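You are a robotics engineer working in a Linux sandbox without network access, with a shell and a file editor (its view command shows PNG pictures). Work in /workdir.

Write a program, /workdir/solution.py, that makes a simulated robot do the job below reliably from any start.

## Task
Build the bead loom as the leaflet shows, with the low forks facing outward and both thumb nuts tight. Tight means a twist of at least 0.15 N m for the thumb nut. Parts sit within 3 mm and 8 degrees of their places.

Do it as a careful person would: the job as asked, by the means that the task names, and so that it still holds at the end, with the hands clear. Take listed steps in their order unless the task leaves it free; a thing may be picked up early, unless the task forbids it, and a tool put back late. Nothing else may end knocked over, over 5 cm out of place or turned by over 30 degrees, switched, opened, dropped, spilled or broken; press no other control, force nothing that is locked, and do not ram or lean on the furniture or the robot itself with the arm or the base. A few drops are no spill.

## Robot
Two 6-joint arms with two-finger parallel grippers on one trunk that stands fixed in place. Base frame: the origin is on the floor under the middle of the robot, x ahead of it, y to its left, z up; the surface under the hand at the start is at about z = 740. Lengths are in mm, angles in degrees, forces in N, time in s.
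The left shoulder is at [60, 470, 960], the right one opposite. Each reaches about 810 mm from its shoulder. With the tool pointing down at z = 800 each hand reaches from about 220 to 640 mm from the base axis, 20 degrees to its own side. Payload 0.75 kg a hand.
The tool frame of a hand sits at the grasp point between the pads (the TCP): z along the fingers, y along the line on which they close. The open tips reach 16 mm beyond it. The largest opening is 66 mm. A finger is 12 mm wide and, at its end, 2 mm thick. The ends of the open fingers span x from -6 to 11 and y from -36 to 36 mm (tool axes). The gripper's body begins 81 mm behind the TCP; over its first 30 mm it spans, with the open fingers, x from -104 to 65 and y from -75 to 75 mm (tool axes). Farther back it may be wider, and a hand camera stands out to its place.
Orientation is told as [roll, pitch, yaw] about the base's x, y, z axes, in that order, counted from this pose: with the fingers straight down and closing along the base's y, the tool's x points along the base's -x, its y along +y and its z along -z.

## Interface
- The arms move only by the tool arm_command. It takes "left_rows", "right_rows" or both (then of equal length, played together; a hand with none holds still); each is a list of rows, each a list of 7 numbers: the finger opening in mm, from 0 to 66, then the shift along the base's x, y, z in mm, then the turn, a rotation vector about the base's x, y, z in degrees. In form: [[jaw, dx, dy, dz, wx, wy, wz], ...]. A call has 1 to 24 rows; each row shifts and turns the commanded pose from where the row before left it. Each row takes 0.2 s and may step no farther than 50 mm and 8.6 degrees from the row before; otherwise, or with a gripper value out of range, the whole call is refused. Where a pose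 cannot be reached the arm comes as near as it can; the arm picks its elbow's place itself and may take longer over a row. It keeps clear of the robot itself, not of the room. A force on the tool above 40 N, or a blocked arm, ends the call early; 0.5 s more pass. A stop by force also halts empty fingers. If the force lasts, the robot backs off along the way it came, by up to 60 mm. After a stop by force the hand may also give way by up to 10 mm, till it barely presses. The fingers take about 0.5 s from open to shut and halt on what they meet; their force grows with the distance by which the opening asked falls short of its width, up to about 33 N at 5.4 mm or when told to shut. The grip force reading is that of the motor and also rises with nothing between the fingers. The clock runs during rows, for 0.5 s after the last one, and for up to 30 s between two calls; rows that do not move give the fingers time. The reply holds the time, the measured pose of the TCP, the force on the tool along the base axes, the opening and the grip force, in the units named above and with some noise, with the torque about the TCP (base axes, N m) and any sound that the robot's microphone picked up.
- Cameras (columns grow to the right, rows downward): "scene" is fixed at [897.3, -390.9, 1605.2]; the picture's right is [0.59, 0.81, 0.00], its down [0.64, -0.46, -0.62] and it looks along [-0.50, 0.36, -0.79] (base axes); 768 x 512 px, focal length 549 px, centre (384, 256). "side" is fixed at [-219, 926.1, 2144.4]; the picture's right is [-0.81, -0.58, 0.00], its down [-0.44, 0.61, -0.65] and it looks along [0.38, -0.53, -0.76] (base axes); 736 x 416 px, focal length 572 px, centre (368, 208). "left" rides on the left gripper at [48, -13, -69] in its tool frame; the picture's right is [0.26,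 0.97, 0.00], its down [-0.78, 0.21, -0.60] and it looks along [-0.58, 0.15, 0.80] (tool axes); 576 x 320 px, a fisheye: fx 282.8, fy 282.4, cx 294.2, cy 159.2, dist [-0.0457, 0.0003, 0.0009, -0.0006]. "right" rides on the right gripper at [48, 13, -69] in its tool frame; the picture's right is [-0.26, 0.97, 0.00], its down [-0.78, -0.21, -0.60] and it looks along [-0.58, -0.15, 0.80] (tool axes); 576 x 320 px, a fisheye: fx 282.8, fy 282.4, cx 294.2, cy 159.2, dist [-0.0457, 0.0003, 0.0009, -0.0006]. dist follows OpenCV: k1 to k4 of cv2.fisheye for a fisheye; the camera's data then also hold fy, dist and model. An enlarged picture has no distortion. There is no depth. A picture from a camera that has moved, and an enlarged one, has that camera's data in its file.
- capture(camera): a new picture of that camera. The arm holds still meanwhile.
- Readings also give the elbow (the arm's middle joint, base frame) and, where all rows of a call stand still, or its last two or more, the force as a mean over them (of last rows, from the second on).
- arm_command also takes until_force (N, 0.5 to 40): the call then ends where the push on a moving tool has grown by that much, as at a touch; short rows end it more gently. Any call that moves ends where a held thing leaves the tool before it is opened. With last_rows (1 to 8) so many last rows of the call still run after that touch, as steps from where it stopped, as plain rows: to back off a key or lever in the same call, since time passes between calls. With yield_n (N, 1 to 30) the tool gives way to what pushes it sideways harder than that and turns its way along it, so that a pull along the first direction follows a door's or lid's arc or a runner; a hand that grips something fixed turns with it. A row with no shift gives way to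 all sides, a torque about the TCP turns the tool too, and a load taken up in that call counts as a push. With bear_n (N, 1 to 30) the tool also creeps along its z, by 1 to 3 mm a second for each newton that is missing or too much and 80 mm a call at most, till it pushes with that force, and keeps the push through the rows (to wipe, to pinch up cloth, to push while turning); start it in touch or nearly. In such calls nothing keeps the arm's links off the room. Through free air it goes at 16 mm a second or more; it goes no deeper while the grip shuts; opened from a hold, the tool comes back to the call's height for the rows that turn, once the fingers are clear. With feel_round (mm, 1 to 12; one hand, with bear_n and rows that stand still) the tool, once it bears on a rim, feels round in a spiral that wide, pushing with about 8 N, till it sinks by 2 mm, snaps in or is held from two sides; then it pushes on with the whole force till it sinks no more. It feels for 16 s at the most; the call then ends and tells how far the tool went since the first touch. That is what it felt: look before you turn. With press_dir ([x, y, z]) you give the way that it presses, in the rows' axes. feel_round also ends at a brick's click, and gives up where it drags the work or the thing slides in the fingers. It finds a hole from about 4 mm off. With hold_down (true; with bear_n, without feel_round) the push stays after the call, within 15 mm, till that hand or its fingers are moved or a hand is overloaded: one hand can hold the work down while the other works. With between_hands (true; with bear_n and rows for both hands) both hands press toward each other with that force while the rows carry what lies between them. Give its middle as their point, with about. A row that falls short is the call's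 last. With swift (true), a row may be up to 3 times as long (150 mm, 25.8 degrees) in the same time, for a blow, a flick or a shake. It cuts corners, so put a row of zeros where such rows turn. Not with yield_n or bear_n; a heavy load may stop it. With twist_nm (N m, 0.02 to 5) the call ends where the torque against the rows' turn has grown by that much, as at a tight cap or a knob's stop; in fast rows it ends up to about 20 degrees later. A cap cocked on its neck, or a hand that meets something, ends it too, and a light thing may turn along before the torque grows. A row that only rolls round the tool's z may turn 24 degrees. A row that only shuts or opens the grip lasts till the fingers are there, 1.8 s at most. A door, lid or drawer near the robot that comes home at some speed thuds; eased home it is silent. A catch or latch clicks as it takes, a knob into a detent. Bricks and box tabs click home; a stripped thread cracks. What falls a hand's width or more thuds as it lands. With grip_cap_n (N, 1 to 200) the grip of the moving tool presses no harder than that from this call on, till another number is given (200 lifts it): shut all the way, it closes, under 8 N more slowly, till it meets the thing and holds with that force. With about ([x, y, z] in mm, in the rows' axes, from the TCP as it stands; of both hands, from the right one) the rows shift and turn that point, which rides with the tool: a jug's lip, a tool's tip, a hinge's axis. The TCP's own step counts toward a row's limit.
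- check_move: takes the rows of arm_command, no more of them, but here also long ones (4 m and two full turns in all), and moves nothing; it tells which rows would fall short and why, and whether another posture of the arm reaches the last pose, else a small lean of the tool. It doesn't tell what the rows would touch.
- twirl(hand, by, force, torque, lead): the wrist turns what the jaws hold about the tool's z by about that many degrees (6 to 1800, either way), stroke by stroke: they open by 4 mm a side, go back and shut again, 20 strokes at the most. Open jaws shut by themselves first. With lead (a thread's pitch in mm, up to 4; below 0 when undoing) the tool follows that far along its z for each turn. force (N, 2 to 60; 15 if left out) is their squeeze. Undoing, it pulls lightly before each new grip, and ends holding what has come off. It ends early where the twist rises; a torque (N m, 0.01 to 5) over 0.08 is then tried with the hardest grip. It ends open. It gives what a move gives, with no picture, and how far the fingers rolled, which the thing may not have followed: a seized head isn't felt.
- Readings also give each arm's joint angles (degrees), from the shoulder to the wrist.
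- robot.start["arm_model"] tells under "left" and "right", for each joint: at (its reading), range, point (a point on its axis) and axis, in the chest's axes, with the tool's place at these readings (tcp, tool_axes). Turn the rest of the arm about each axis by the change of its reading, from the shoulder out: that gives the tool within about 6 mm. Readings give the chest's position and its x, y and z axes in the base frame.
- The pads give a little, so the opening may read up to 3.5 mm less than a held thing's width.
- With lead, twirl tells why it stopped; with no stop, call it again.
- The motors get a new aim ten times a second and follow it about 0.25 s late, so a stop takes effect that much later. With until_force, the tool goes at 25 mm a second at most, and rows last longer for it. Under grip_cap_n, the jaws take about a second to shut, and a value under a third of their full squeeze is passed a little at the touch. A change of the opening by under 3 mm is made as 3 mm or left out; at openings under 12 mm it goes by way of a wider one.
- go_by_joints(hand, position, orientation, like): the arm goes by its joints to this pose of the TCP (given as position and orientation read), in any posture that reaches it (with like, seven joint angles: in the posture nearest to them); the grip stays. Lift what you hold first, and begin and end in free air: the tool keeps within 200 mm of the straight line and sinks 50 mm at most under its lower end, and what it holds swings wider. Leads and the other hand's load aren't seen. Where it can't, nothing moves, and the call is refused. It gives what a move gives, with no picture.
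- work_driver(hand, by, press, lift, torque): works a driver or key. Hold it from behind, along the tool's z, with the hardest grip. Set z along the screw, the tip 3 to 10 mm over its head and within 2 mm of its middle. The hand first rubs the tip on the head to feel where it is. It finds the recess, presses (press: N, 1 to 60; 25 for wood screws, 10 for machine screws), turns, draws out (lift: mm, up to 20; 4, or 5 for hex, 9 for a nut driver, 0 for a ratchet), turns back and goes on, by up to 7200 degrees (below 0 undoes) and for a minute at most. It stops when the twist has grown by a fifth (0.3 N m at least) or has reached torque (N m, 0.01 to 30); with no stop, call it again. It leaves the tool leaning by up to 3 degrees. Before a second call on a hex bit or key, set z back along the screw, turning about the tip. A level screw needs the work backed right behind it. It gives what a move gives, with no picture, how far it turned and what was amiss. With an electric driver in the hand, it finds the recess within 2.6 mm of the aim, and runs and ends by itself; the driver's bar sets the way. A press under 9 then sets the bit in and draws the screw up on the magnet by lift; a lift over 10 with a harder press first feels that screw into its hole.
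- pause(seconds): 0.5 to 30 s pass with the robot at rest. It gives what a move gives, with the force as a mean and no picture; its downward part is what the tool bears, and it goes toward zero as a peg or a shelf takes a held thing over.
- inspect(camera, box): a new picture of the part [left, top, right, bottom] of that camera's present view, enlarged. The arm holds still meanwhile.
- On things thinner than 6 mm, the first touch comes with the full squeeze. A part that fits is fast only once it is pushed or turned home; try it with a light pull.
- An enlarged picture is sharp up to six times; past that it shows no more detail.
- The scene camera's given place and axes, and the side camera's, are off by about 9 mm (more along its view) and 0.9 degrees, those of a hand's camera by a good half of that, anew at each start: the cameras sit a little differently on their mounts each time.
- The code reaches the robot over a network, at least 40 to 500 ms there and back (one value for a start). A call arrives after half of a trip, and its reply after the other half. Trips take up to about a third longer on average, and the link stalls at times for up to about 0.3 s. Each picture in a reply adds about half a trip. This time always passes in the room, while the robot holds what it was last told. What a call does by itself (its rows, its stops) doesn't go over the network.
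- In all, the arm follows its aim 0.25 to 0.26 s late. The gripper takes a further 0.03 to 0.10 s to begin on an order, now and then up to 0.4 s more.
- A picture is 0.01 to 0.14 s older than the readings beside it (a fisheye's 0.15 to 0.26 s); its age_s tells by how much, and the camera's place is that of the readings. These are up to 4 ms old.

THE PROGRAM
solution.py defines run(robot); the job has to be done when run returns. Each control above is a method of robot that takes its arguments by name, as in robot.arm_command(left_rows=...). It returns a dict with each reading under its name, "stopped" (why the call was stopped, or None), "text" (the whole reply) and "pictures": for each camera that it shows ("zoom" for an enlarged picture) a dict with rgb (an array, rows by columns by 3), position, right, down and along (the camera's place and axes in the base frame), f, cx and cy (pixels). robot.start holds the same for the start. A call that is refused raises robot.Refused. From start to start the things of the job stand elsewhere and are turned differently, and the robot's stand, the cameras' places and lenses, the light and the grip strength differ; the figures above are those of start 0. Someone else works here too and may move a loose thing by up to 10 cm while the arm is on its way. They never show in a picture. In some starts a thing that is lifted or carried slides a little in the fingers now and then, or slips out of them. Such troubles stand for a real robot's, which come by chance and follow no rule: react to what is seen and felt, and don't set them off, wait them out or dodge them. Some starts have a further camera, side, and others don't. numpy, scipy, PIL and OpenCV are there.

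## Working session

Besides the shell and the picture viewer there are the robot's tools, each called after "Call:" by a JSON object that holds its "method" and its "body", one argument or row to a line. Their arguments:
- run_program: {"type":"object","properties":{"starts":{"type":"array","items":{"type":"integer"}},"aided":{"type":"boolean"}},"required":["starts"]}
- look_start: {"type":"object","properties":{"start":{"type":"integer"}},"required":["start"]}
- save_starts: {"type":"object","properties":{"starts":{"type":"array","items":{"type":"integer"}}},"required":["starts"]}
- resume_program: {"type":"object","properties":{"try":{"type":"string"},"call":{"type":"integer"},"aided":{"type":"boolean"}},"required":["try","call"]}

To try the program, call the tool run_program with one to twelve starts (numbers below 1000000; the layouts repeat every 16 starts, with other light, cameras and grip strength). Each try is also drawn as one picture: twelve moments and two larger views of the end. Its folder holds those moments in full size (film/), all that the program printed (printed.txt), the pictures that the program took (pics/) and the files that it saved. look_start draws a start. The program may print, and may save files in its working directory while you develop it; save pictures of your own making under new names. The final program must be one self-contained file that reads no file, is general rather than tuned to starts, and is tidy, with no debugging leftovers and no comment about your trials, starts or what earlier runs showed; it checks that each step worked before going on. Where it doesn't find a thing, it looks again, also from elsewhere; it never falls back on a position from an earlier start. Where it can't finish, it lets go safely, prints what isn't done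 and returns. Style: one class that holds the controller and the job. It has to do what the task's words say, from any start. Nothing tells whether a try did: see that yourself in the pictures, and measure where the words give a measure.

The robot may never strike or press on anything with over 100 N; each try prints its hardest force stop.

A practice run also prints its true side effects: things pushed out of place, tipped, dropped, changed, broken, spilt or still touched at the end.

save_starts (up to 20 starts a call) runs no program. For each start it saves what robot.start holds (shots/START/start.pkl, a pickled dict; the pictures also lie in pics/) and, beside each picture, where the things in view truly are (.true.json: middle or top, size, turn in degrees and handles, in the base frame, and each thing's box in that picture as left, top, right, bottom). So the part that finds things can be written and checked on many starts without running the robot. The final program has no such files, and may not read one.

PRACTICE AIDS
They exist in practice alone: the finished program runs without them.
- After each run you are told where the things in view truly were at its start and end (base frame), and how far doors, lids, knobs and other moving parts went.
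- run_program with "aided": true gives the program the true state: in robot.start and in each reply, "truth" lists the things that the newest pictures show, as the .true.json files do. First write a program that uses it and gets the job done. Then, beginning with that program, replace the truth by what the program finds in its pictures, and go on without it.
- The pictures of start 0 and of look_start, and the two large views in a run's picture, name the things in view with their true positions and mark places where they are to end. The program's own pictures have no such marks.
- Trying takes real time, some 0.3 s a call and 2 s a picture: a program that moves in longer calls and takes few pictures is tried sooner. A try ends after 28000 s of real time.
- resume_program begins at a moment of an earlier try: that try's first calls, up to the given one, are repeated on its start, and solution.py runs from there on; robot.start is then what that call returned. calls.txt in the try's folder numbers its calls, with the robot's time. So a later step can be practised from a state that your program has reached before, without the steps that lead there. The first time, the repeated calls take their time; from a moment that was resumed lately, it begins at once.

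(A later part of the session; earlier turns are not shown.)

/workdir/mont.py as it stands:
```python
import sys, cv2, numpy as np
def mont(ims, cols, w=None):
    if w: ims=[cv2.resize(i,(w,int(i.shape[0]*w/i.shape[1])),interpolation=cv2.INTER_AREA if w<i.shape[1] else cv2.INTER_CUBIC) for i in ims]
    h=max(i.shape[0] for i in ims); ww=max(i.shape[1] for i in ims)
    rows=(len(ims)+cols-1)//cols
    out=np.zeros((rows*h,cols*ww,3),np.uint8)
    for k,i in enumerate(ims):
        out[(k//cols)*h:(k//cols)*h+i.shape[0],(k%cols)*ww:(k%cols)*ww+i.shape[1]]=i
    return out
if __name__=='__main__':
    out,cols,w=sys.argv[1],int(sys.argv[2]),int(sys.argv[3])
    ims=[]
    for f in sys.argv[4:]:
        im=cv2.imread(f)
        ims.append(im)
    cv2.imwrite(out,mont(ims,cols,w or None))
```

```bash
cd /workdir && cat dev.py devrun.py res.sh lg.sh lf.sh t_mv.py t_plan.py sol_aided.py solution.py; ls; ls runs | tail -8
```

```text
import sys,pickle,glob,json,time; sys.path.insert(0,'/workdir')
_src=''.join(open(_f).read() for _f in sorted(glob.glob('/workdir/src/*.py'))); exec(compile(_src,'/workdir/build.py','exec'))
from mont import mont
np.set_printoptions(precision=2,suppress=True,linewidth=190)
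def read_pose(r,h):
    a=r[h+'_orientation']; return frame(r[h+'_position'],about_z(a[2])@about_y(a[1])@about_x(a[0])@TOOL_DOWN)
def P(run,n): return pickle.load(open(glob.glob(f'/workdir/runs/{run:03d}_*')[0]+f'/p{n:03d}.pkl','rb'))
def bgr(view): return np.clip(np.exp(view.image)-25,0,255).astype('u1')[...,::-1].copy()
def draw(view,items,im=None,k=1,text=''):
    if im is None: im=cv2.resize(bgr(view),None,fx=k,fy=k,interpolation=cv2.INTER_CUBIC)
    for shape,pose,bl,*c in items:
        p,t=contours(view,shape,pose,bl)
        if not len(p): continue
        px,n=imaged(view,pose,p,t); o,m=edge_offsets(view,px,n,1.2)
        for u,mm in zip(px,m):
            cv2.circle(im,tuple(int(round(((x+.5)*k-.5)*16)) for x in u),int(16*1.0),c[0] if c else ((0,255,0) if mm>.4 else (255,0,255)),-1,cv2.LINE_AA,4)
    if text: cv2.putText(im,text,(4,16),0,.5,(0,0,0),3); cv2.putText(im,text,(4,16),0,.5,(255,255,0),1)
    return im
def rectify(view,pose,x0,x1,y0,y1,res,grid=10):
    xs=np.arange(x0,x1,res); ys=np.arange(y1,y0,-res); X,Y=np.meshgrid(xs,ys)
    im=sample(bgr(view),project(view,carry(pose,np.stack([X,Y,0*X],-1))))
    if grid:
        o=im.copy()
        for x in range(int(np.ceil(x0/grid))*grid,int(x1)+1,grid):
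            c=int(round((x-x0)/res)); cv2.line(o,(c,0),(c,len(ys)),(255,255,0)); cv2.putText(im,str(x),(c+2,12),0,.4,(255,0,0))
        for y in range(int(np.ceil(y0/grid))*grid,int(y1)+1,grid):
            c=int(round((y1-y)/res)); cv2.line(o,(0,c),(len(xs),c),(255,255,0)); cv2.putText(im,str(y),(2,c-2),0,.4,(255,0,0))
        im=cv2.addWeighted(im,.7,o,.3,0)
    return im
from scipy.optimize import least_squares
def fish_to_pin(p,f=230,size=576):
    u,v=np.meshgrid(np.arange(size)-size/2+.5,np.arange(size)-size/2+.5); r=np.hypot(u,v)/f; th=np.arctan(r); k=p['dist']
    td=th*(1+k[0]*th**2+k[1]*th**4+k[2]*th**6+k[3]*th**8); s=td/np.maximum(r,1e-9)/f
    im=cv2.remap(p['rgb'],(p['f']*u*s+p['cx']-.5).astype('f4'),(p['fy']*v*s+p['cy']-.5).astype('f4'),cv2.INTER_CUBIC,borderMode=cv2.BORDER_REPLICATE)
    return dict(p,rgb=im,f=f,cx=size/2,cy=size/2)
def param_fit(model,x0,sig,widths=(6,4,3,2,1.5,1.2,1.2),mask=None):
    """model(x)-> list of (view,points,tangents) with constant counts."""
    x=np.array(x0,float); sig=np.array(sig,float)
    for w in widths:
        tg=[]
        for i,(v,p,t) in enumerate(model(x)):
            px,n=imaged(v,np.eye(4),p,t); o,m=edge_offsets(v,px,n,w); m=m*inside(v,px)
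            if mask is not None: m=m*mask(i,x,v,p)
            tg.append((px+n*o[:,None],n,np.sqrt(m)/(.7*w)))
        def res(x): return np.concatenate([((project(v,p)-a)*n).sum(1)*m for (v,p,t),(a,n,m) in zip(model(x),tg)]+[(x-x0)/sig])
        s=least_squares(res,x,x_scale=sig,max_nfev=3); x=s.x
    r=s.fun[:-len(x)]; print('rms',np.sqrt((r**2).sum()/sum((m**2).sum() for a,n,m in tg)),'merit',np.mean(np.concatenate([m**2 for a,n,m in tg]))*(.7*w)**2)
    return x
def seg(a,b,n):
    a=np.array(a,float);b=np.array(b,float); return np.c_[a+np.outer((np.arange(n)+.5)/n,b-a),np.tile(unit(b-a),(n,1))]
def dots(view,p,t,k=1,text=''):
    im=cv2.resize(bgr(view),None,fx=k,fy=k,interpolation=cv2.INTER_CUBIC)
    px,n=imaged(view,np.eye(4),p,t); o,m=edge_offsets(view,px,n,1.2)
    for u,mm in zip(px,m):
        if abs(u).max()<2000: cv2.circle(im,tuple(int(round(((x+.5)*k-.5)*16)) for x in u),16,((0,255,0) if mm>.4 else (255,0,255)),-1,cv2.LINE_AA,4)
    if text: cv2.putText(im,text,(4,16),0,.5,(255,255,0),1)
    return im

def PN(run,n):
    D=glob.glob(f'/workdir/runs/{run:03d}_*')[0]; f=sorted(g for g in glob.glob(D+'/pics/*zoom*.png'))[n-1]
    for g in sorted(glob.glob(D+'/fits/*.pkl')):
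        F=pickle.load(open(g,'rb'))
        if F['n']==n: return dict(F['pic'],rgb=cv2.imread(f)[...,::-1].copy())
from dev import *
import traceback,os
class Spy:
    """Wraps the robot: counts calls and pictures, keeps odd reply lines."""
    def __init__(s,robot,pr): s.robot=robot; s.start=robot.start; s.Refused=robot.Refused; s.pr=pr; s.calls=0; s.npic=0; s.last=robot.start; s.truth=robot.start.get('truth'); s.hist=[]
    def __getattr__(s,name):
        f=getattr(s.robot,name)
        def call(**kw):
            r=f(**kw); s.calls+=1
            if name in('inspect','capture'): s.npic+=1; s.pic=list(r['pictures'].values())[0]
            if 'left_position' in r: s.last=r
            if r.get('truth'): s.truth=r['truth']
            ex=[l for l in r['text'].split('\n') if l and not l.startswith(('left_','right_','chest','t:','truth')) and 'joints allow' not in l]
            if name not in('inspect','capture') and (ex or r.get('stopped')): s.pr('  !!',name,r.get('stopped'),ex)
            return r
        return call
class Dev(LoomBuilder):
    verbose=1
    def __init__(s,robot):
        s.f=open('log.txt','w'); s.spy=Spy(robot,s.pr); s.nfit=0; s.moves=[]; os.makedirs('fits',exist_ok=True); s.label=''
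        super().__init__(s.spy)
    def pr(s,*a): print(f'[{s.spy.calls}]',*a,file=s.f,flush=True)
    def observe(s,view,thing,*a,**k):
        s.label=thing.name+('(held)' if thing.holder else ''); r=super().observe(view,thing,*a,**k); s.label=''; return r
    def look(s,arm):
        v=super().look(arm); v.n=s.spy.npic; v.pic=s.spy.pic; return v
    def look_from(s,cam,box):
        v=super().look_from(cam,box); v.n=s.spy.npic; v.pic=s.spy.pic; return v
    def sight(s,view,shape,where,blockers):
        f=super().sight(view,shape,where,blockers); s.nfit+=1
        if not hasattr(view,'n'): view.n=s.spy.npic; view.pic=s.spy.pic
        s.pr(f'  fit{s.nfit} pic{view.n} {s.label} score {f.score:.2f} n {f.count} sur {f.surprise:.1f}',f.twist.round(1))
        cv2.imwrite(f'fits/{s.nfit:03d}.jpg',draw(view,[(shape,f.pose,blockers)],text=f'{s.nfit} {s.label} {f.score:.2f}'),[cv2.IMWRITE_JPEG_QUALITY,92])
        pickle.dump(dict(n=view.n,pic={k:v for k,v in view.pic.items() if k!='rgb'},pose=view.pose,shape=shape,expected=where(s.mean),doubt=f.doubt,bl=blockers,fit=f.pose,score=f.score,label=s.label),open(f'fits/{s.nfit:03d}.pkl','wb'))
        return f
    def play(s,arm,aims,rest=0,**k):
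        r=super().play(arm,aims,rest,**k); L=s.spy.last
        s.moves.append(dict(call=s.spy.calls,h=arm.name,aim=arm.aim,q=arm.q,centre=arm.centre,T=s.tool(arm),F=L[arm.name+'_force'],M=L[arm.name+'_moment'],w=arm.opening)); return r
    def settle(s,arm,goal,point,height,tol):
        c=s.spy.calls
        try: super().settle(arm,goal,point,height,tol)
        finally: s.pr('  settle',round(height,1),np.round(s.miss(arm,goal,point),2),'rot',twist_between(goal,s.tool(arm))[3:].round(1),s.spy.calls-c,'calls')
    def lower(s,arm,goal,point,mouth):
        c=s.spy.calls; r=super().lower(arm,goal,point,mouth); s.pr('  lower',np.round(s.miss(arm,goal,point),2),'F',arm.force,s.spy.calls-c,'calls'); return r
    def stir(s,arm,point,radius):
        s.pr('  STIR',radius); return super().stir(arm,point,radius)
    def carry_out(s,m):
        checkpoint(s); s.pr('MOVE',m.thing.name,s.pose(m.thing)[:3,3].round(),m.arm.name,'lean',m.grip.lean,'w',m.grip.width,'cost',round(m.cost,1),'to','seat' if m.seat else 'base' if m.parent else 'table',m.pose[:3,3].round()); return super().carry_out(m)
    def pull(s,p):
        checkpoint(s); s.pr('PULL',p.arm.name,p.handle,s.stand().round(1),'->',p.track[-1].round(1)); r=super().pull(p); s.pr('  pulled',s.stand().round(1)); return r
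    def misfit(s,thing,seat):
        r=super().misfit(thing,seat); s.pr('  misfit',thing.name,np.round(r,1)); return r
    def stroke(s,arm,nut,angle,**k):
        r=super().stroke(arm,nut,angle,**k); s.pr('  stroke',angle,r,'q6',round(arm.q[5]),'M',round(arm.twist,2),'w',arm.opening,'g',s.spy.last[arm.name+'_grip_force'],'off',carry(inverse(s.tool(arm)),s.pose(nut)[:3,3]).round(1),'z',round(s.pose(nut)[2,3]-TABLE,1)); return r
    def tighten(s,arm,nut):
        r=super().tighten(arm,nut); s.pr('  tighten',np.array(r).T.round(2).tolist()); return r
    def report(s,t): s.pr('REPORT',t); print(t)
    def snap(s,P,rad,tag,cams=None):
        for cam in s.cameras:
            if cams and cam.name not in cams: continue
            p=cam.picture; v=Record(pose=nudged(camera_pose(p),s.mean[cam.slot]),f=p['f'],centre=np.array([p['cx'],p['cy']]))
            u=project(v,np.array(P,float)); h=p['f']*rad/length(P-v.pose[:3,3]); H,W=p['rgb'].shape[:2]
            b=[max(0,u[0]-h*1.4),max(0,u[1]-h),min(W,u[0]+h*1.4),min(H,u[1]+h)]
            if b[2]-b[0]>20 and b[3]-b[1]>20:
                im=s.spy.inspect(camera=cam.name,box=[int(x) for x in b])['pictures']['zoom']['rgb'][...,::-1].copy(); cv2.putText(im,f'{s.spy.calls} {tag}',(4,20),0,.7,(255,255,0),2); cv2.imwrite(f'snap_{s.spy.npic:03d}_{tag}.jpg',im)
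    def from_truth(s):
        tr=s.spy.start['truth']; T=lambda n:[t for t in tr if n in t['name']]; D=spread(3,3,.05,.02,.02,1.5)
        def at(t): return flat(*t['centre'][:2],TABLE,t['yaw'])
        s.put(s.base,at(T('base')[0]),spread(1,1,.05,.02,.02,.5))
        u=T('upright'); c=np.mean([t['centre'] for t in u],0); s.put(s.block,flat(*c[:2],TABLE,u[0]['yaw'])@flat(-4,0,0),D)
        u=T('roller')+T('spring'); c=np.mean([t['centre'] for t in u],0); s.put(s.cradle,flat(*c[:2],TABLE,u[0]['yaw']),D)
        for th,(x,y) in zip(s.uprights,SOCKETS): s.put(th,flat(x,y,BLOCK),SOCKETED,s.block)
        for th,x,z in zip(s.rollers+s.bars,(-75,25,-25,75),(21,21,19,19)): s.put(th,flat(x,0,z),spread(.8,1.5,.5,.3,.1,.7),s.cradle)
        for c,th in s.spools.items(): s.put(th,at(T(c)[0]),D)
        for th,t in zip(s.nuts,T('nut')): s.put(th,at(t),D)
        s.put(s.cup,at(T('cup')[0]),D)
        near=[s.pose(t)[0,3]-t.kind.size for t in s.things if not t.parent and t.kind.grips]
        s.front=min(300,min(near)-5); s.back=max(650,max(carry(s.pose(t),t.kind.shape.edges[:,:3])[:,0].max() for t in s.things)+20)
    def save(s):
        pickle.dump(dict(moves=s.moves,mean=s.mean),open('log.pkl','wb'))
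        for a in s.arms: s.pr(a.name,'zeros',s.mean[a.zeros],'mount',s.mean[a.mount],'eye',s.mean[a.eye])
        for t in s.known(): s.pr(t.name,s.pose(t)[:3,3].round(1),rotation_vector(s.pose(t)[:3,:3]).round(1))
def guarded(d,f):
    try: f()
    except Exception: d.pr(traceback.format_exc())
    d.save()
def checkpoint(d):
    pickle.dump({k:v for k,v in d.__dict__.items() if k not in('robot','spy','f','moves')},open(f'ck_{d.spy.calls}.pkl','wb'))
def restore(robot,run,call):
    d=Dev.__new__(Dev); d.__dict__.update(pickle.load(open(glob.glob(f'/workdir/runs/{run:03d}_*/ck_{call}.pkl')[0],'rb')))
    d.f=open('log.txt','w'); d.robot=d.spy=Spy(robot,d.pr); d.spy.calls=call; d.moves=[]; os.makedirs('fits',exist_ok=True); return d
def calibrate(d):
    for a in d.arms: d.park(a)
    for a in d.arms: d.look(a)
    B=d.pose(d.base)
    for a in d.arms:
        for spin,lean,up in ((0,30,170),(80,10,130),(-80,20,130)):
            P=np.array([B[0,3]-20,B[1,3]-60*a.side,TABLE+PLATE]); R=about_z(heading(P-a.shoulder))@about_y(-lean)@about_z(spin)@TOOL_DOWN
            d.travel(a,frame(P-R[:,2]*up,R),1); d.observe(d.look(a),d.base)
#!/bin/bash
# res.sh run call 'job code'
cat > /workdir/solution.py <<F
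import sys; sys.path.insert(0,'/workdir')
from devrun import *
def run(robot):
    d=restore(robot,$1,$2)
    def job():
        ${3:-d.bring_base_near(); d.assemble()}
        for a in d.arms: d.park(a)
    guarded(d,job)
F
cd /workdir; sh mk.sh; python3 -c "import solution" && echo ok
#!/bin/bash
cat $(ls -d /workdir/runs/* | tail -${1:-1} | head -1)/log.txt
#!/bin/bash
# filtered log: lf.sh [n-th last run]
/workdir/lg.sh $1 | cut -c1-170 | awk '(!/ fit/ || ($0 ~ /sur ([4-9]|[0-9][0-9])/) || /score 0\.[0-5]/) && !/^ *[~^]+$/ && !/File "(\/workdir\/devrun|solution)/'
from dev import *
L=pickle.load(open(glob.glob(f'runs/{int(sys.argv[1]):03d}_*/log.pkl')[0],'rb'))
a,b=int(sys.argv[2]),int(sys.argv[3]); prev=None
for m in L['moves']:
    if a<=m['call']<=b:
        if prev: print(m['call'],m['T'][:3,3].round(1),*(('daim',(m['aim']-prev['aim']).round(2),'dq',(m['q']-prev['q']).round(2)) if len(sys.argv)>4 else ()),'lag',(m['aim']-m['q']).round(2),m['F'],m['w'])
    prev=m
from dev import *
from lay import layout
from devrun import Dev
import os
def fake(s):
    st=pickle.load(open(f'/workdir/shots/{s}/start.pkl','rb')); st['truth']=layout(s)
    os.chdir('/tmp'); d=Dev(Record(start=st,Refused=Exception)); d.from_truth(); os.chdir('/workdir'); return d
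def picture(d,tracks=()):
    im=np.full((620,1200,3),255,'u1'); px=lambda p:np.int32(np.c_[600-p[:,1],780-p[:,0]])
    for t in d.known():
        for u in px(carry(d.pose(t),t.kind.shape.edges[:,:3])): cv2.circle(im,tuple(map(int,u)),1,(0,0,0),-1)
    for k,tr in enumerate(tracks):
        for u in px(spun(tr[-1],d.base.kind.shape.edges[:,:3])): cv2.circle(im,tuple(map(int,u)),2,[(255,0,0),(0,160,0),(0,0,255)][k%3],-1)
    for a in d.arms: cv2.circle(im,tuple(map(int,px(a.shoulder[None])[0])),585,(180,180,180),2)
    cv2.line(im,(0,int(780-d.front)),(1200,int(780-d.front)),(0,180,255),2)
    return im
if __name__=='__main__':
  ims=[]
  for s in map(int,sys.argv[1:]):
    d=fake(s); t=time.time(); plans=d.slide_plans(); c0=float(d.stand_cost(d.stand()))
    txt=f'{s}: {d.stand().round()} cost {c0:.1f}'
    if plans:
        p=plans[0]; txt+=f' -> {p.stand.round()} {float(d.stand_cost(p.stand)):.1f} pulls {[(u.arm.name[0],len(u.track)*10) for u in p.pulls]} swept {p.swept.sum()}'
    print(txt,f'{time.time()-t:.1f}s'); im=picture(d,[u.track for u in plans[0].pulls] if plans else ()); cv2.putText(im,str(s),(10,50),0,1.6,(0,0,0),3); ims.append(im)
    t=time.time(); out=[]
    def do(m,th):
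        d.put(th,m.pose,np.eye(6),m.parent); out.append(f"{th.sort[:3]}{'' if m.seat else '>B' if m.parent else '>T'}:{m.arm.name[0]}{m.grip.lean}{'e' if m.grip.width==56 else ''}({m.cost:.1f})")
    try:
        if plans:
            for th,sw in zip(p.loose,p.swept):
                if sw: do(d.set_aside(th,d.holds(th,d.pose(th),th.kind.grips,d.obstacles([th])),keep_off=np.vstack([u.track for u in p.pulls])),th)
            d.put(d.base,flat(*p.stand[:2],TABLE,p.stand[2]),np.eye(6))
        for step in d.steps:
            def cand(se): return [d.spools[se.colour]] if se.colour else [x for x in d.things if x.sort==se.sort and not x.done]
            for se in sorted(step,key=lambda se:-min([h.cost for h in d.seat_holds(cand(se)[0],se)]+[99])):
                for k in range(3):
                    m=d.next_move(cand(se),se); do(m,m.thing)
                    if m.seat: m.thing.done=True; se.thing=m.thing; break
    except Exception as e: out.append('FAIL '+repr(e))
    print('    ',' '.join(out),f'{time.time()-t:.0f}s',flush=True)
  cv2.imwrite(f'v/plan{sys.argv[1]}.jpg',mont(ims,4,480))
import sys; sys.path.insert(0,'/workdir')
from devrun import *
def run(robot):
    d=Dev(robot)
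    def job():
        d.from_truth(); calibrate(d); d.bring_base_near(); d.assemble()
        for a in d.arms: d.park(a)
    guarded(d,job)
import sys; sys.path.insert(0,'/workdir')
from devrun import *
def run(robot):
    d=Dev(robot)
    def job():
        d.from_truth(); calibrate(d)
        for st in d.steps[:3]:
            for se in st: se.thing=d.cup
        d.bring_base_near(); d.assemble()
        for a in d.arms: d.park(a)
        d.snap(d.pose(d.base)[:3,3],150,'end')
    guarded(d,job)
__pycache__
an1.py
an2.py
an3.py
an4.py
build.py
cal11.py
dev.py
devrun.py
last.sh
lay.py
lf.sh
lg.sh
lib.py
mk.sh
mont.py
old_skills.py
ortho.py
pics
plot.py
res.sh
runs
shots
showp.py
sol_aided.py
solution.py
src
start0
t_arm.py
t_arm2.py
t_arm3.py
t_base.py
t_base2.py
t_base3.py
t_c.py
t_f4.py
t_fing.py
t_fing2.py
t_fing3.py
t_install.py
t_motion.py
t_mv.py
t_p1.py
t_p2.py
t_p3.py
t_p4.py
t_plan.py
t_slab.py
t_thick.py
v
x_nut.py
030_start9
031_start9
032_start9
033_start9
034_start9
035_start9
036_start9
037_start3
```

```bash
cd /workdir && python3 t_mv.py 37 150 175
```

```text
150 [581.9 340.1 794. ] lag [ 0.11 -2.17 -0.66  0.32 -0.34 -0.06] [5.1, -1.2, -4.9] 11.2
151 [583.1 339.4 835.8] lag [ 0.09 -2.33 -0.17  0.17 -0.66  0.04] [1.2, -0.5, -4.0] 10.8
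153 [385.9 109.  855.2] lag [ 0.21 -1.59 -0.42 -0.2  -0.08 -0.12] [7.4, -8.1, -3.2] 10.8
154 [387.9 108.  854.7] lag [ 0.14 -0.07 -1.26 -0.43 -0.03  0.43] [-6.4, 7.8, 0.1] 10.8
156 [390.7 110.9 826.4] lag [-0.04 -0.11 -0.33 -0.3  -0.29  0.74] [-0.2, -0.7, 3.4] 10.8
158 [386.8 107.3 818.9] lag [ 0.35 -0.09 -0.43 -0.57 -0.08  0.44] [0.5, -0.4, 2.0] 10.8
159 [387.  109.1 813.1] lag [ 0.28 -0.27 -0.29 -0.31 -0.46  0.41] [0.1, 1.9, 2.8] 10.8
160 [386.3 110.  808.7] lag [ 0.26 -0.56 -0.23 -0.34 -0.84  0.36] [-3.9, 4.6, 2.2] 10.8
161 [388.9 107.9 807.8] lag [ 0.28 -0.57 -0.4  -0.26  0.03 -0.03] [2.0, -1.6, 2.1] 10.8
162 [387.1 109.4 807.6] lag [ 0.26 -0.67 -0.26 -0.32 -0.6   0.22] [-4.6, 6.4, 0.9] 10.8
163 [387.7 109.  807.4] lag [ 0.24 -0.69 -0.26 -0.24 -0.59  0.33] [-1.4, 1.0, 1.8] 10.8
164 [388.5 107.5 807.5] lag [ 0.26 -0.46 -0.11 -0.42 -0.65  0.55] [-1.3, 1.8, 2.9] 10.8
165 [388.9 107.  806.5] lag [ 0.25 -0.34 -0.02 -0.45 -0.58  0.51] [-1.5, 2.2, 4.1] 10.8
166 [389.3 106.5 806.4] lag [ 0.26 -0.07  0.01 -0.57 -0.42  0.64] [-2.9, 3.3, 6.4] 10.8
167 [389.4 106.5 806.2] lag [ 0.23  0.19  0.03 -0.54 -0.31  0.56] [0.6, -1.5, 8.7] 11.2
168 [389.4 106.6 805.9] lag [ 0.16  0.24 -0.12 -0.34 -0.1   0.47] [0.3, -0.4, 9.2] 11.2
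169 [389.  107.  805.8] lag [ 0.14  0.19 -0.06 -0.31 -0.33  0.54] [-4.1, 3.6, 7.9] 10.8
170 [389.1 107.2 805.4] lag [ 0.17  0.16 -0.1  -0.3  -0.27  0.46] [-4.6, 4.6, 5.5] 11.2
171 [388.8 106.4 805.1] lag [ 0.    0.01  0.14 -0.07 -0.45  0.36] [-5.9, 5.9, 6.9] 11.2
```

```bash
cd /workdir && ./lg.sh | tail -42 | cut -c1-170; ls runs/037_start3 runs/037_start3/fits | head -150 | tr '\n' ' '
```

```text
[167]   STIR 1.5
[168]   STIR 2.5
[169]   STIR 3.5
[170]   STIR 5.0
[171] Traceback (most recent call last):
  File "/workdir/devrun.py", line 84, in guarded
    try: f()
         ~^^
  File "solution.py", line 9, in job
    d.bring_base_near(); d.assemble()
                         ~~~~~~~~~~^^
  File "/workdir/build.py", line 1626, in assemble
    self.carry_out(self.next_move(self.candidates(seat), seat))
    ~~~~~~~~~~~~~~^^^^^^^^^^^^^^^^^^^^^^^^^^^^^^^^^^^^^^^^^^^^^
  File "/workdir/devrun.py", line 48, in carry_out
    checkpoint(s); s.pr('MOVE',m.thing.name,s.pose(m.thing)[:3,3].round(),m.arm.name,'lean',m.grip.lean,'w',m.grip.width,'cost',round(m.cost,1),'to','seat' if m.seat else
                                                                                                                                                                          
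  File "/workdir/build.py", line 1410, in carry_out
    self.insert(arm, *self.hover(arm, move.parent, move.pose @ move.end, mouth), mouth)
    ~~~~~~~~~~~^^^^^^^^^^^^^^^^^^^^^^^^^^^^^^^^^^^^^^^^^^^^^^^^^^^^^^^^^^^^^^^^^^^^^^^^
  File "/workdir/build.py", line 1372, in insert
    raise Setback(f"the {arm.held.name} does not go in")
dev.Setback: the upright does not go in

[171] left zeros [ 0.02  0.21  0.12 -0.24  1.59 -2.57] mount [ 5.34  0.58  0.68 -0.3  -0.1   0.  ] eye [ 11.42  -3.36 -12.87   0.08  -0.25  -0.3 ]
[171] right zeros [-0.44 -0.26  0.    1.24 -0.75 -3.49] mount [-2.75 -1.1  -0.48  0.09  0.16 -0.03] eye [-0.32  1.62  0.09 -0.08 -0.08 -0.15]
[171] base [378. -14. 740.] [-0.   0.  94.5]
[171] parts block [571.9 280.6 740. ] [  0.    0.  -63.6]
[171] bar cradle [ 505.5 -322.5  740. ] [  0.   0. -82.]
[171] teal spool [302. 219. 740.] [ 0.  0. 23.]
[171] red spool [ 591. -141.  740.] [  0.   0. -12.]
[171] thumb nut [396. 224. 740.] [  0.   0. -76.]
[171] thumb nut [ 383. -302.  740.] [  0.   0. 106.]
[171] bead cup [ 325. -372.  740.] [   0.    0. -147.]
[171] upright [625.5 253.6 758. ] [  0.    0.  -63.6]
[171] upright [ 307.8 -141.9  760. ] [ -0.   -0.  -85.5]
[171] upright [389.2 106.8 772.9] [-0.4 -1.  93.5]
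[171] upright [ 407.5 -134.   760. ] [ -0.   -0.  -85.5]
[171] warp roller [ 495.1 -248.2  761. ] [  0.   0. -82.]
[171] warp roller [ 509.  -347.3  761. ] [  0.   0. -82.]
[171] spring bar [ 502.  -297.7  759. ] [  0.   0. -82.]
[171] spring bar [ 515.9 -396.8  759. ] [  0.   0. -82.]
runs/037_start3: calls.txt ck_138.pkl ck_23.pkl ck_53.pkl ck_91.pkl film film.png fits log.pkl log.txt pics printed.txt solution.py  runs/037_start3/fits: 001.jpg 001.pkl 002.jpg 002.pkl 003.jpg 003.pkl 004.jpg 004.pkl 005.jpg 005.pkl 006.jpg 006.pkl 007.jpg 007.pkl 008.jpg 008.pkl 009.jpg 009.pkl 010.jpg 010.pkl 011.jpg 011.pkl 012.jpg 012.pkl 013.jpg 013.pkl 014.jpg 014.pkl 015.jpg 015.pkl 016.jpg 016.pkl 017.jpg 017.pkl 018.jpg 018.pkl 019.jpg 019.pkl 020.jpg 020.pkl 021.jpg 021.pkl 022.jpg 022.pkl 023.jpg 023.pkl 024.jpg 024.pkl 025.jpg 025.pkl 026.jpg 026.pkl 027.jpg 027.pkl 028.jpg 028.pkl 029.jpg 029.pkl 030.jpg 030.pkl 031.jpg 031.pkl 032.jpg 032.pkl 033.jpg 033.pkl 034.jpg 034.pkl 035.jpg 035.pkl 036.jpg 036.pkl 037.jpg 037.pkl 038.jpg 038.pkl 039.jpg 039.pkl 040.jpg 040.pkl 041.jpg 041.pkl 042.jpg 042.pkl 
```

```bash
cd /workdir && ./lg.sh | head -112 | cut -c1-130; python3 mont.py v/a.jpg 3 576 runs/037_start3/fits/0{37,38,39,40,41,42}.jpg
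```

```text
[3]   fit1 pic1  score 0.97 n 151 sur 3.0 [ 11.1   3.2 -12.7  -0.1   0.1  -0.4]
[4]   fit2 pic2  score 0.97 n 166 sur 0.5 [-0.5 -1.9  0.2  0.1  0.1 -0.1]
[7]   fit3 pic3  score 0.94 n 148 sur 3.1 [ 11.9 -11.3  -5.7   0.2  -0.   -0.4]
[7]   fit4 pic3 base score 0.84 n 250 sur 2.2 [ 15.1 -18.6   0.7  -1.7  -0.    2.8]
[10]   fit5 pic4  score 0.97 n 146 sur 2.8 [ 5.7  6.5 -6.3 -0.3 -0.1 -0.4]
[10]   fit6 pic4 base score 0.90 n 262 sur 1.3 [-3.1 -1.3 -1.1 -0.4  0.5 -0.3]
[13]   fit7 pic5 base score 0.87 n 275 sur 1.8 [-0.8 -1.1 -0.1 -0.  -0.1  0. ]
[17]   fit8 pic6  score 0.95 n 165 sur 0.5 [ 1.2 -1.5 -0.2  0.   0.2 -0.1]
[17]   fit9 pic6 base score 0.86 n 276 sur 1.0 [ 2.7 -5.  -5.4 -0.5  1.1 -2.1]
[20]   fit10 pic7  score 0.94 n 166 sur 1.2 [ 2.6  0.3  1.4 -0.2  0.3  0.1]
[20]   fit11 pic7 base score 0.89 n 266 sur 1.1 [ 0.3  0.1  0.6  0.1 -0.3  0. ]
[23]   fit12 pic8 base score 0.91 n 258 sur 1.9 [ 0.  -0.8 -0.1 -0.2  0.4  0. ]
[23] MOVE upright [519. 308. 758.] left lean 0 w 12 cost 3.1 to base [30. 55. 34.]
[27]   fit13 pic9 parts block score 0.76 n 504 sur 1.2 [0.2 0.6 0.3 0.3 0.1 0.5]
[27]   fit14 pic9 upright score 0.78 n 97 sur 0.5 [-0.1 -0.1  0.2 -0.1  0.1 -0. ]
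[34]   settle 0 [ 0.38 -1.92] rot [-0.6  0.   0.8] 6 calls
[40]   fit15 pic10 base score 0.90 n 175 sur 0.8 [-0.1 -0.5  0.1 -0.1  0.1  0. ]
[40]   fit16 pic10 upright(held) score 0.77 n 117 sur 0.8 [ 0.2  0.4 -0.7  0.6 -0.1  0.5]
[42]   fit17 pic11 base score 0.91 n 149 sur 0.8 [ 0.1 -0.2 -0.1  0.  -0.1 -0. ]
[42]   fit18 pic11 upright(held) score 0.78 n 115 sur 0.2 [-0.  -0.  -0.   0.   0.1  0.1]
[46]   settle 2.0 [1.   1.66] rot [ 0.2  0.1 -0. ] 3 calls
[47]   lower [ 1.5  -0.62] F [-3.1  6.3  3.4] 1 calls
[53]   fit19 pic12 base score 0.92 n 260 sur 1.4 [ 0.3  0.3 -0.3  0.  -0.   0.1]
[53]   fit20 pic12 upright score 0.70 n 121 sur 0.5 [-0.7  0.6  0.  -0.1 -0.   0.3]
[53] MOVE upright [320.  12. 774.] right lean 0 w 12 cost 0.1 to seat [-122.  -20.   20.]
[57]   fit21 pic13 base score 0.89 n 198 sur 1.3 [-0.8  0.5 -0.5 -0.1 -0.1  0.1]
[57]   fit22 pic13 upright score 0.71 n 123 sur 2.8 [ 0.3  0.1 -0.1  0.1 -0.4 -0.8]
[64]   settle 0 [ 0.74 -1.09] rot [-0.2  0.5 -0.2] 6 calls
[70]   fit23 pic14 base score 0.92 n 105 sur 1.1 [-0.5  0.4 -0.1  0.   0.   0.1]
[70]   fit24 pic14 upright(held) score 0.68 n 125 sur 0.7 [-0.2 -0.5  0.7  0.4  0.   0.3]
[72]   fit25 pic15 base score 0.93 n 97 sur 1.0 [-0.1  0.3 -0.1 -0.  -0.1 -0. ]
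[72]   fit26 pic15 upright(held) score 0.71 n 125 sur 0.2 [-0.   0.1 -0.   0.   0.   0.1]
[77]   settle 16.0 [ 0.59 14.34] rot [-0.1 -0.3 -0.1] 4 calls
[85]   lower [0.78 1.06] F [ 0.3 -0.5  9.4] 8 calls
[91]   fit27 pic16 base score 0.86 n 256 sur 1.2 [ 0.1  0.2 -0.2  0.  -0.1 -0.1]
[91]   fit28 pic16 upright score 0.76 n 131 sur 0.9 [ 0.6 -0.1  1.   0.2 -0.4 -0.8]
[91]   misfit upright [1.1 0.8]
[91] MOVE upright [562. 222. 758.] left lean -27 w 12 cost 2.5 to seat [-122.   80.   20.]
[95]   fit29 pic17 parts block score 0.79 n 370 sur 1.9 [-0.7  0.1 -0.   0.3  0.2  0. ]
[95]   fit30 pic17 upright score 0.80 n 126 sur 0.4 [-0.1  0.   0.1  0.   0.   0.1]
[100]   settle 0 [1.24 0.68] rot [-0.5 -0.1  0.3] 4 calls
[106]   fit31 pic18 base score 0.78 n 237 sur 1.8 [ 0.7  0.4  0.8 -0.   0.1 -0.2]
[106]   fit32 pic18 upright(held) score 0.81 n 92 sur 1.1 [ 0.5 -0.   0.8 -0.1 -0.8  0.9]
[108]   fit33 pic19 base score 0.77 n 225 sur 1.3 [-0.4  0.2  0.1  0.   0.  -0.1]
[108]   fit34 pic19 upright(held) score 0.80 n 91 sur 0.6 [-0.   0.2 -0.2  0.6  0.3  0.2]
[123]   settle 16.0 [ 0.17 14.2 ] rot [-0.4  1.6  1.3] 14 calls
[132]   lower [1.75 0.53] F [-4.7  9.4  8. ] 9 calls
[138]   fit35 pic20 base score 0.77 n 209 sur 0.7 [ 0.1 -0.   0.2  0.   0.  -0. ]
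[138]   fit36 pic20 upright score 0.78 n 114 sur 0.9 [ 0.3 -1.1 -0.7  0.4 -0.2  0.3]
[138]   misfit upright [1.3 0.4]
[138] MOVE upright [583. 340. 758.] left lean 0 w 12 cost 0.2 to seat [122. -20.  20.]
[142]   fit37 pic21 parts block score 0.81 n 273 sur 2.4 [-0.8  0.1 -0.1 -0.  -0.1 -0.4]
[142]   fit38 pic21 upright score 0.76 n 123 sur 0.4 [-0.   0.1  0.1  0.   0.   0.2]
[148]   settle 0 [0.93 0.65] rot [ 0.5 -0.3  0.5] 5 calls
[155]   fit39 pic22 base score 0.84 n 117 sur 1.6 [-0.1 -0.7 -0.5 -0.1 -0.   0. ]
[155]   fit40 pic22 upright(held) score 0.78 n 118 sur 0.6 [-0.1 -0.4 -0.3  0.7  0.4 -0.3]
[157]   fit41 pic23 base score 0.86 n 109 sur 1.2 [-0.2 -0.3 -0.3  0.  -0.1 -0.1]
[157]   fit42 pic23 upright(held) score 0.75 n 119 sur 0.3 [-0.1 -0.1 -0.  -0.1  0.1 -0. ]
[163]   settle 16.0 [ 0.61 15.31] rot [ 0.6 -0.3 -0.6] 5 calls
[167]   lower [ 2.99 14.03] F [ 0.6 -1.5  8.7] 4 calls
[167]   STIR 1.5
[168]   STIR 2.5
[169]   STIR 3.5
[170]   STIR 5.0
[171] Traceback (most recent call last):
  File "/workdir/devrun.py", line 84, in guarded
    try: f()
         ~^^
  File "solution.py", line 9, in job
    d.bring_base_near(); d.assemble()
                         ~~~~~~~~~~^^
  File "/workdir/build.py", line 1626, in assemble
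    self.carry_out(self.next_move(self.candidates(seat), seat))
    ~~~~~~~~~~~~~~^^^^^^^^^^^^^^^^^^^^^^^^^^^^^^^^^^^^^^^^^^^^^
  File "/workdir/devrun.py", line 48, in carry_out
    checkpoint(s); s.pr('MOVE',m.thing.name,s.pose(m.thing)[:3,3].round(),m.arm.name,'lean',m.grip.lean,'w',m.grip.width,'cost',ro
                                                                                                                                  
  File "/workdir/build.py", line 1410, in carry_out
    self.insert(arm, *self.hover(arm, move.parent, move.pose @ move.end, mouth), mouth)
    ~~~~~~~~~~~^^^^^^^^^^^^^^^^^^^^^^^^^^^^^^^^^^^^^^^^^^^^^^^^^^^^^^^^^^^^^^^^^^^^^^^^
  File "/workdir/build.py", line 1372, in insert
    raise Setback(f"the {arm.held.name} does not go in")
dev.Setback: the upright does not go in

[171] left zeros [ 0.02  0.21  0.12 -0.24  1.59 -2.57] mount [ 5.34  0.58  0.68 -0.3  -0.1   0.  ] eye [ 11.42  -3.36 -12.87   0.0
[171] right zeros [-0.44 -0.26  0.    1.24 -0.75 -3.49] mount [-2.75 -1.1  -0.48  0.09  0.16 -0.03] eye [-0.32  1.62  0.09 -0.08 -
[171] base [378. -14. 740.] [-0.   0.  94.5]
[171] parts block [571.9 280.6 740. ] [  0.    0.  -63.6]
[171] bar cradle [ 505.5 -322.5  740. ] [  0.   0. -82.]
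[171] teal spool [302. 219. 740.] [ 0.  0. 23.]
[171] red spool [ 591. -141.  740.] [  0.   0. -12.]
[171] thumb nut [396. 224. 740.] [  0.   0. -76.]
[171] thumb nut [ 383. -302.  740.] [  0.   0. 106.]
[171] bead cup [ 325. -372.  740.] [   0.    0. -147.]
[171] upright [625.5 253.6 758. ] [  0.    0.  -63.6]
[171] upright [ 307.8 -141.9  760. ] [ -0.   -0.  -85.5]
[171] upright [389.2 106.8 772.9] [-0.4 -1.  93.5]
[171] upright [ 407.5 -134.   760. ] [ -0.   -0.  -85.5]
[171] warp roller [ 495.1 -248.2  761. ] [  0.   0. -82.]
[171] warp roller [ 509.  -347.3  761. ] [  0.   0. -82.]
[171] spring bar [ 502.  -297.7  759. ] [  0.   0. -82.]
[171] spring bar [ 515.9 -396.8  759. ] [  0.   0. -82.]
```

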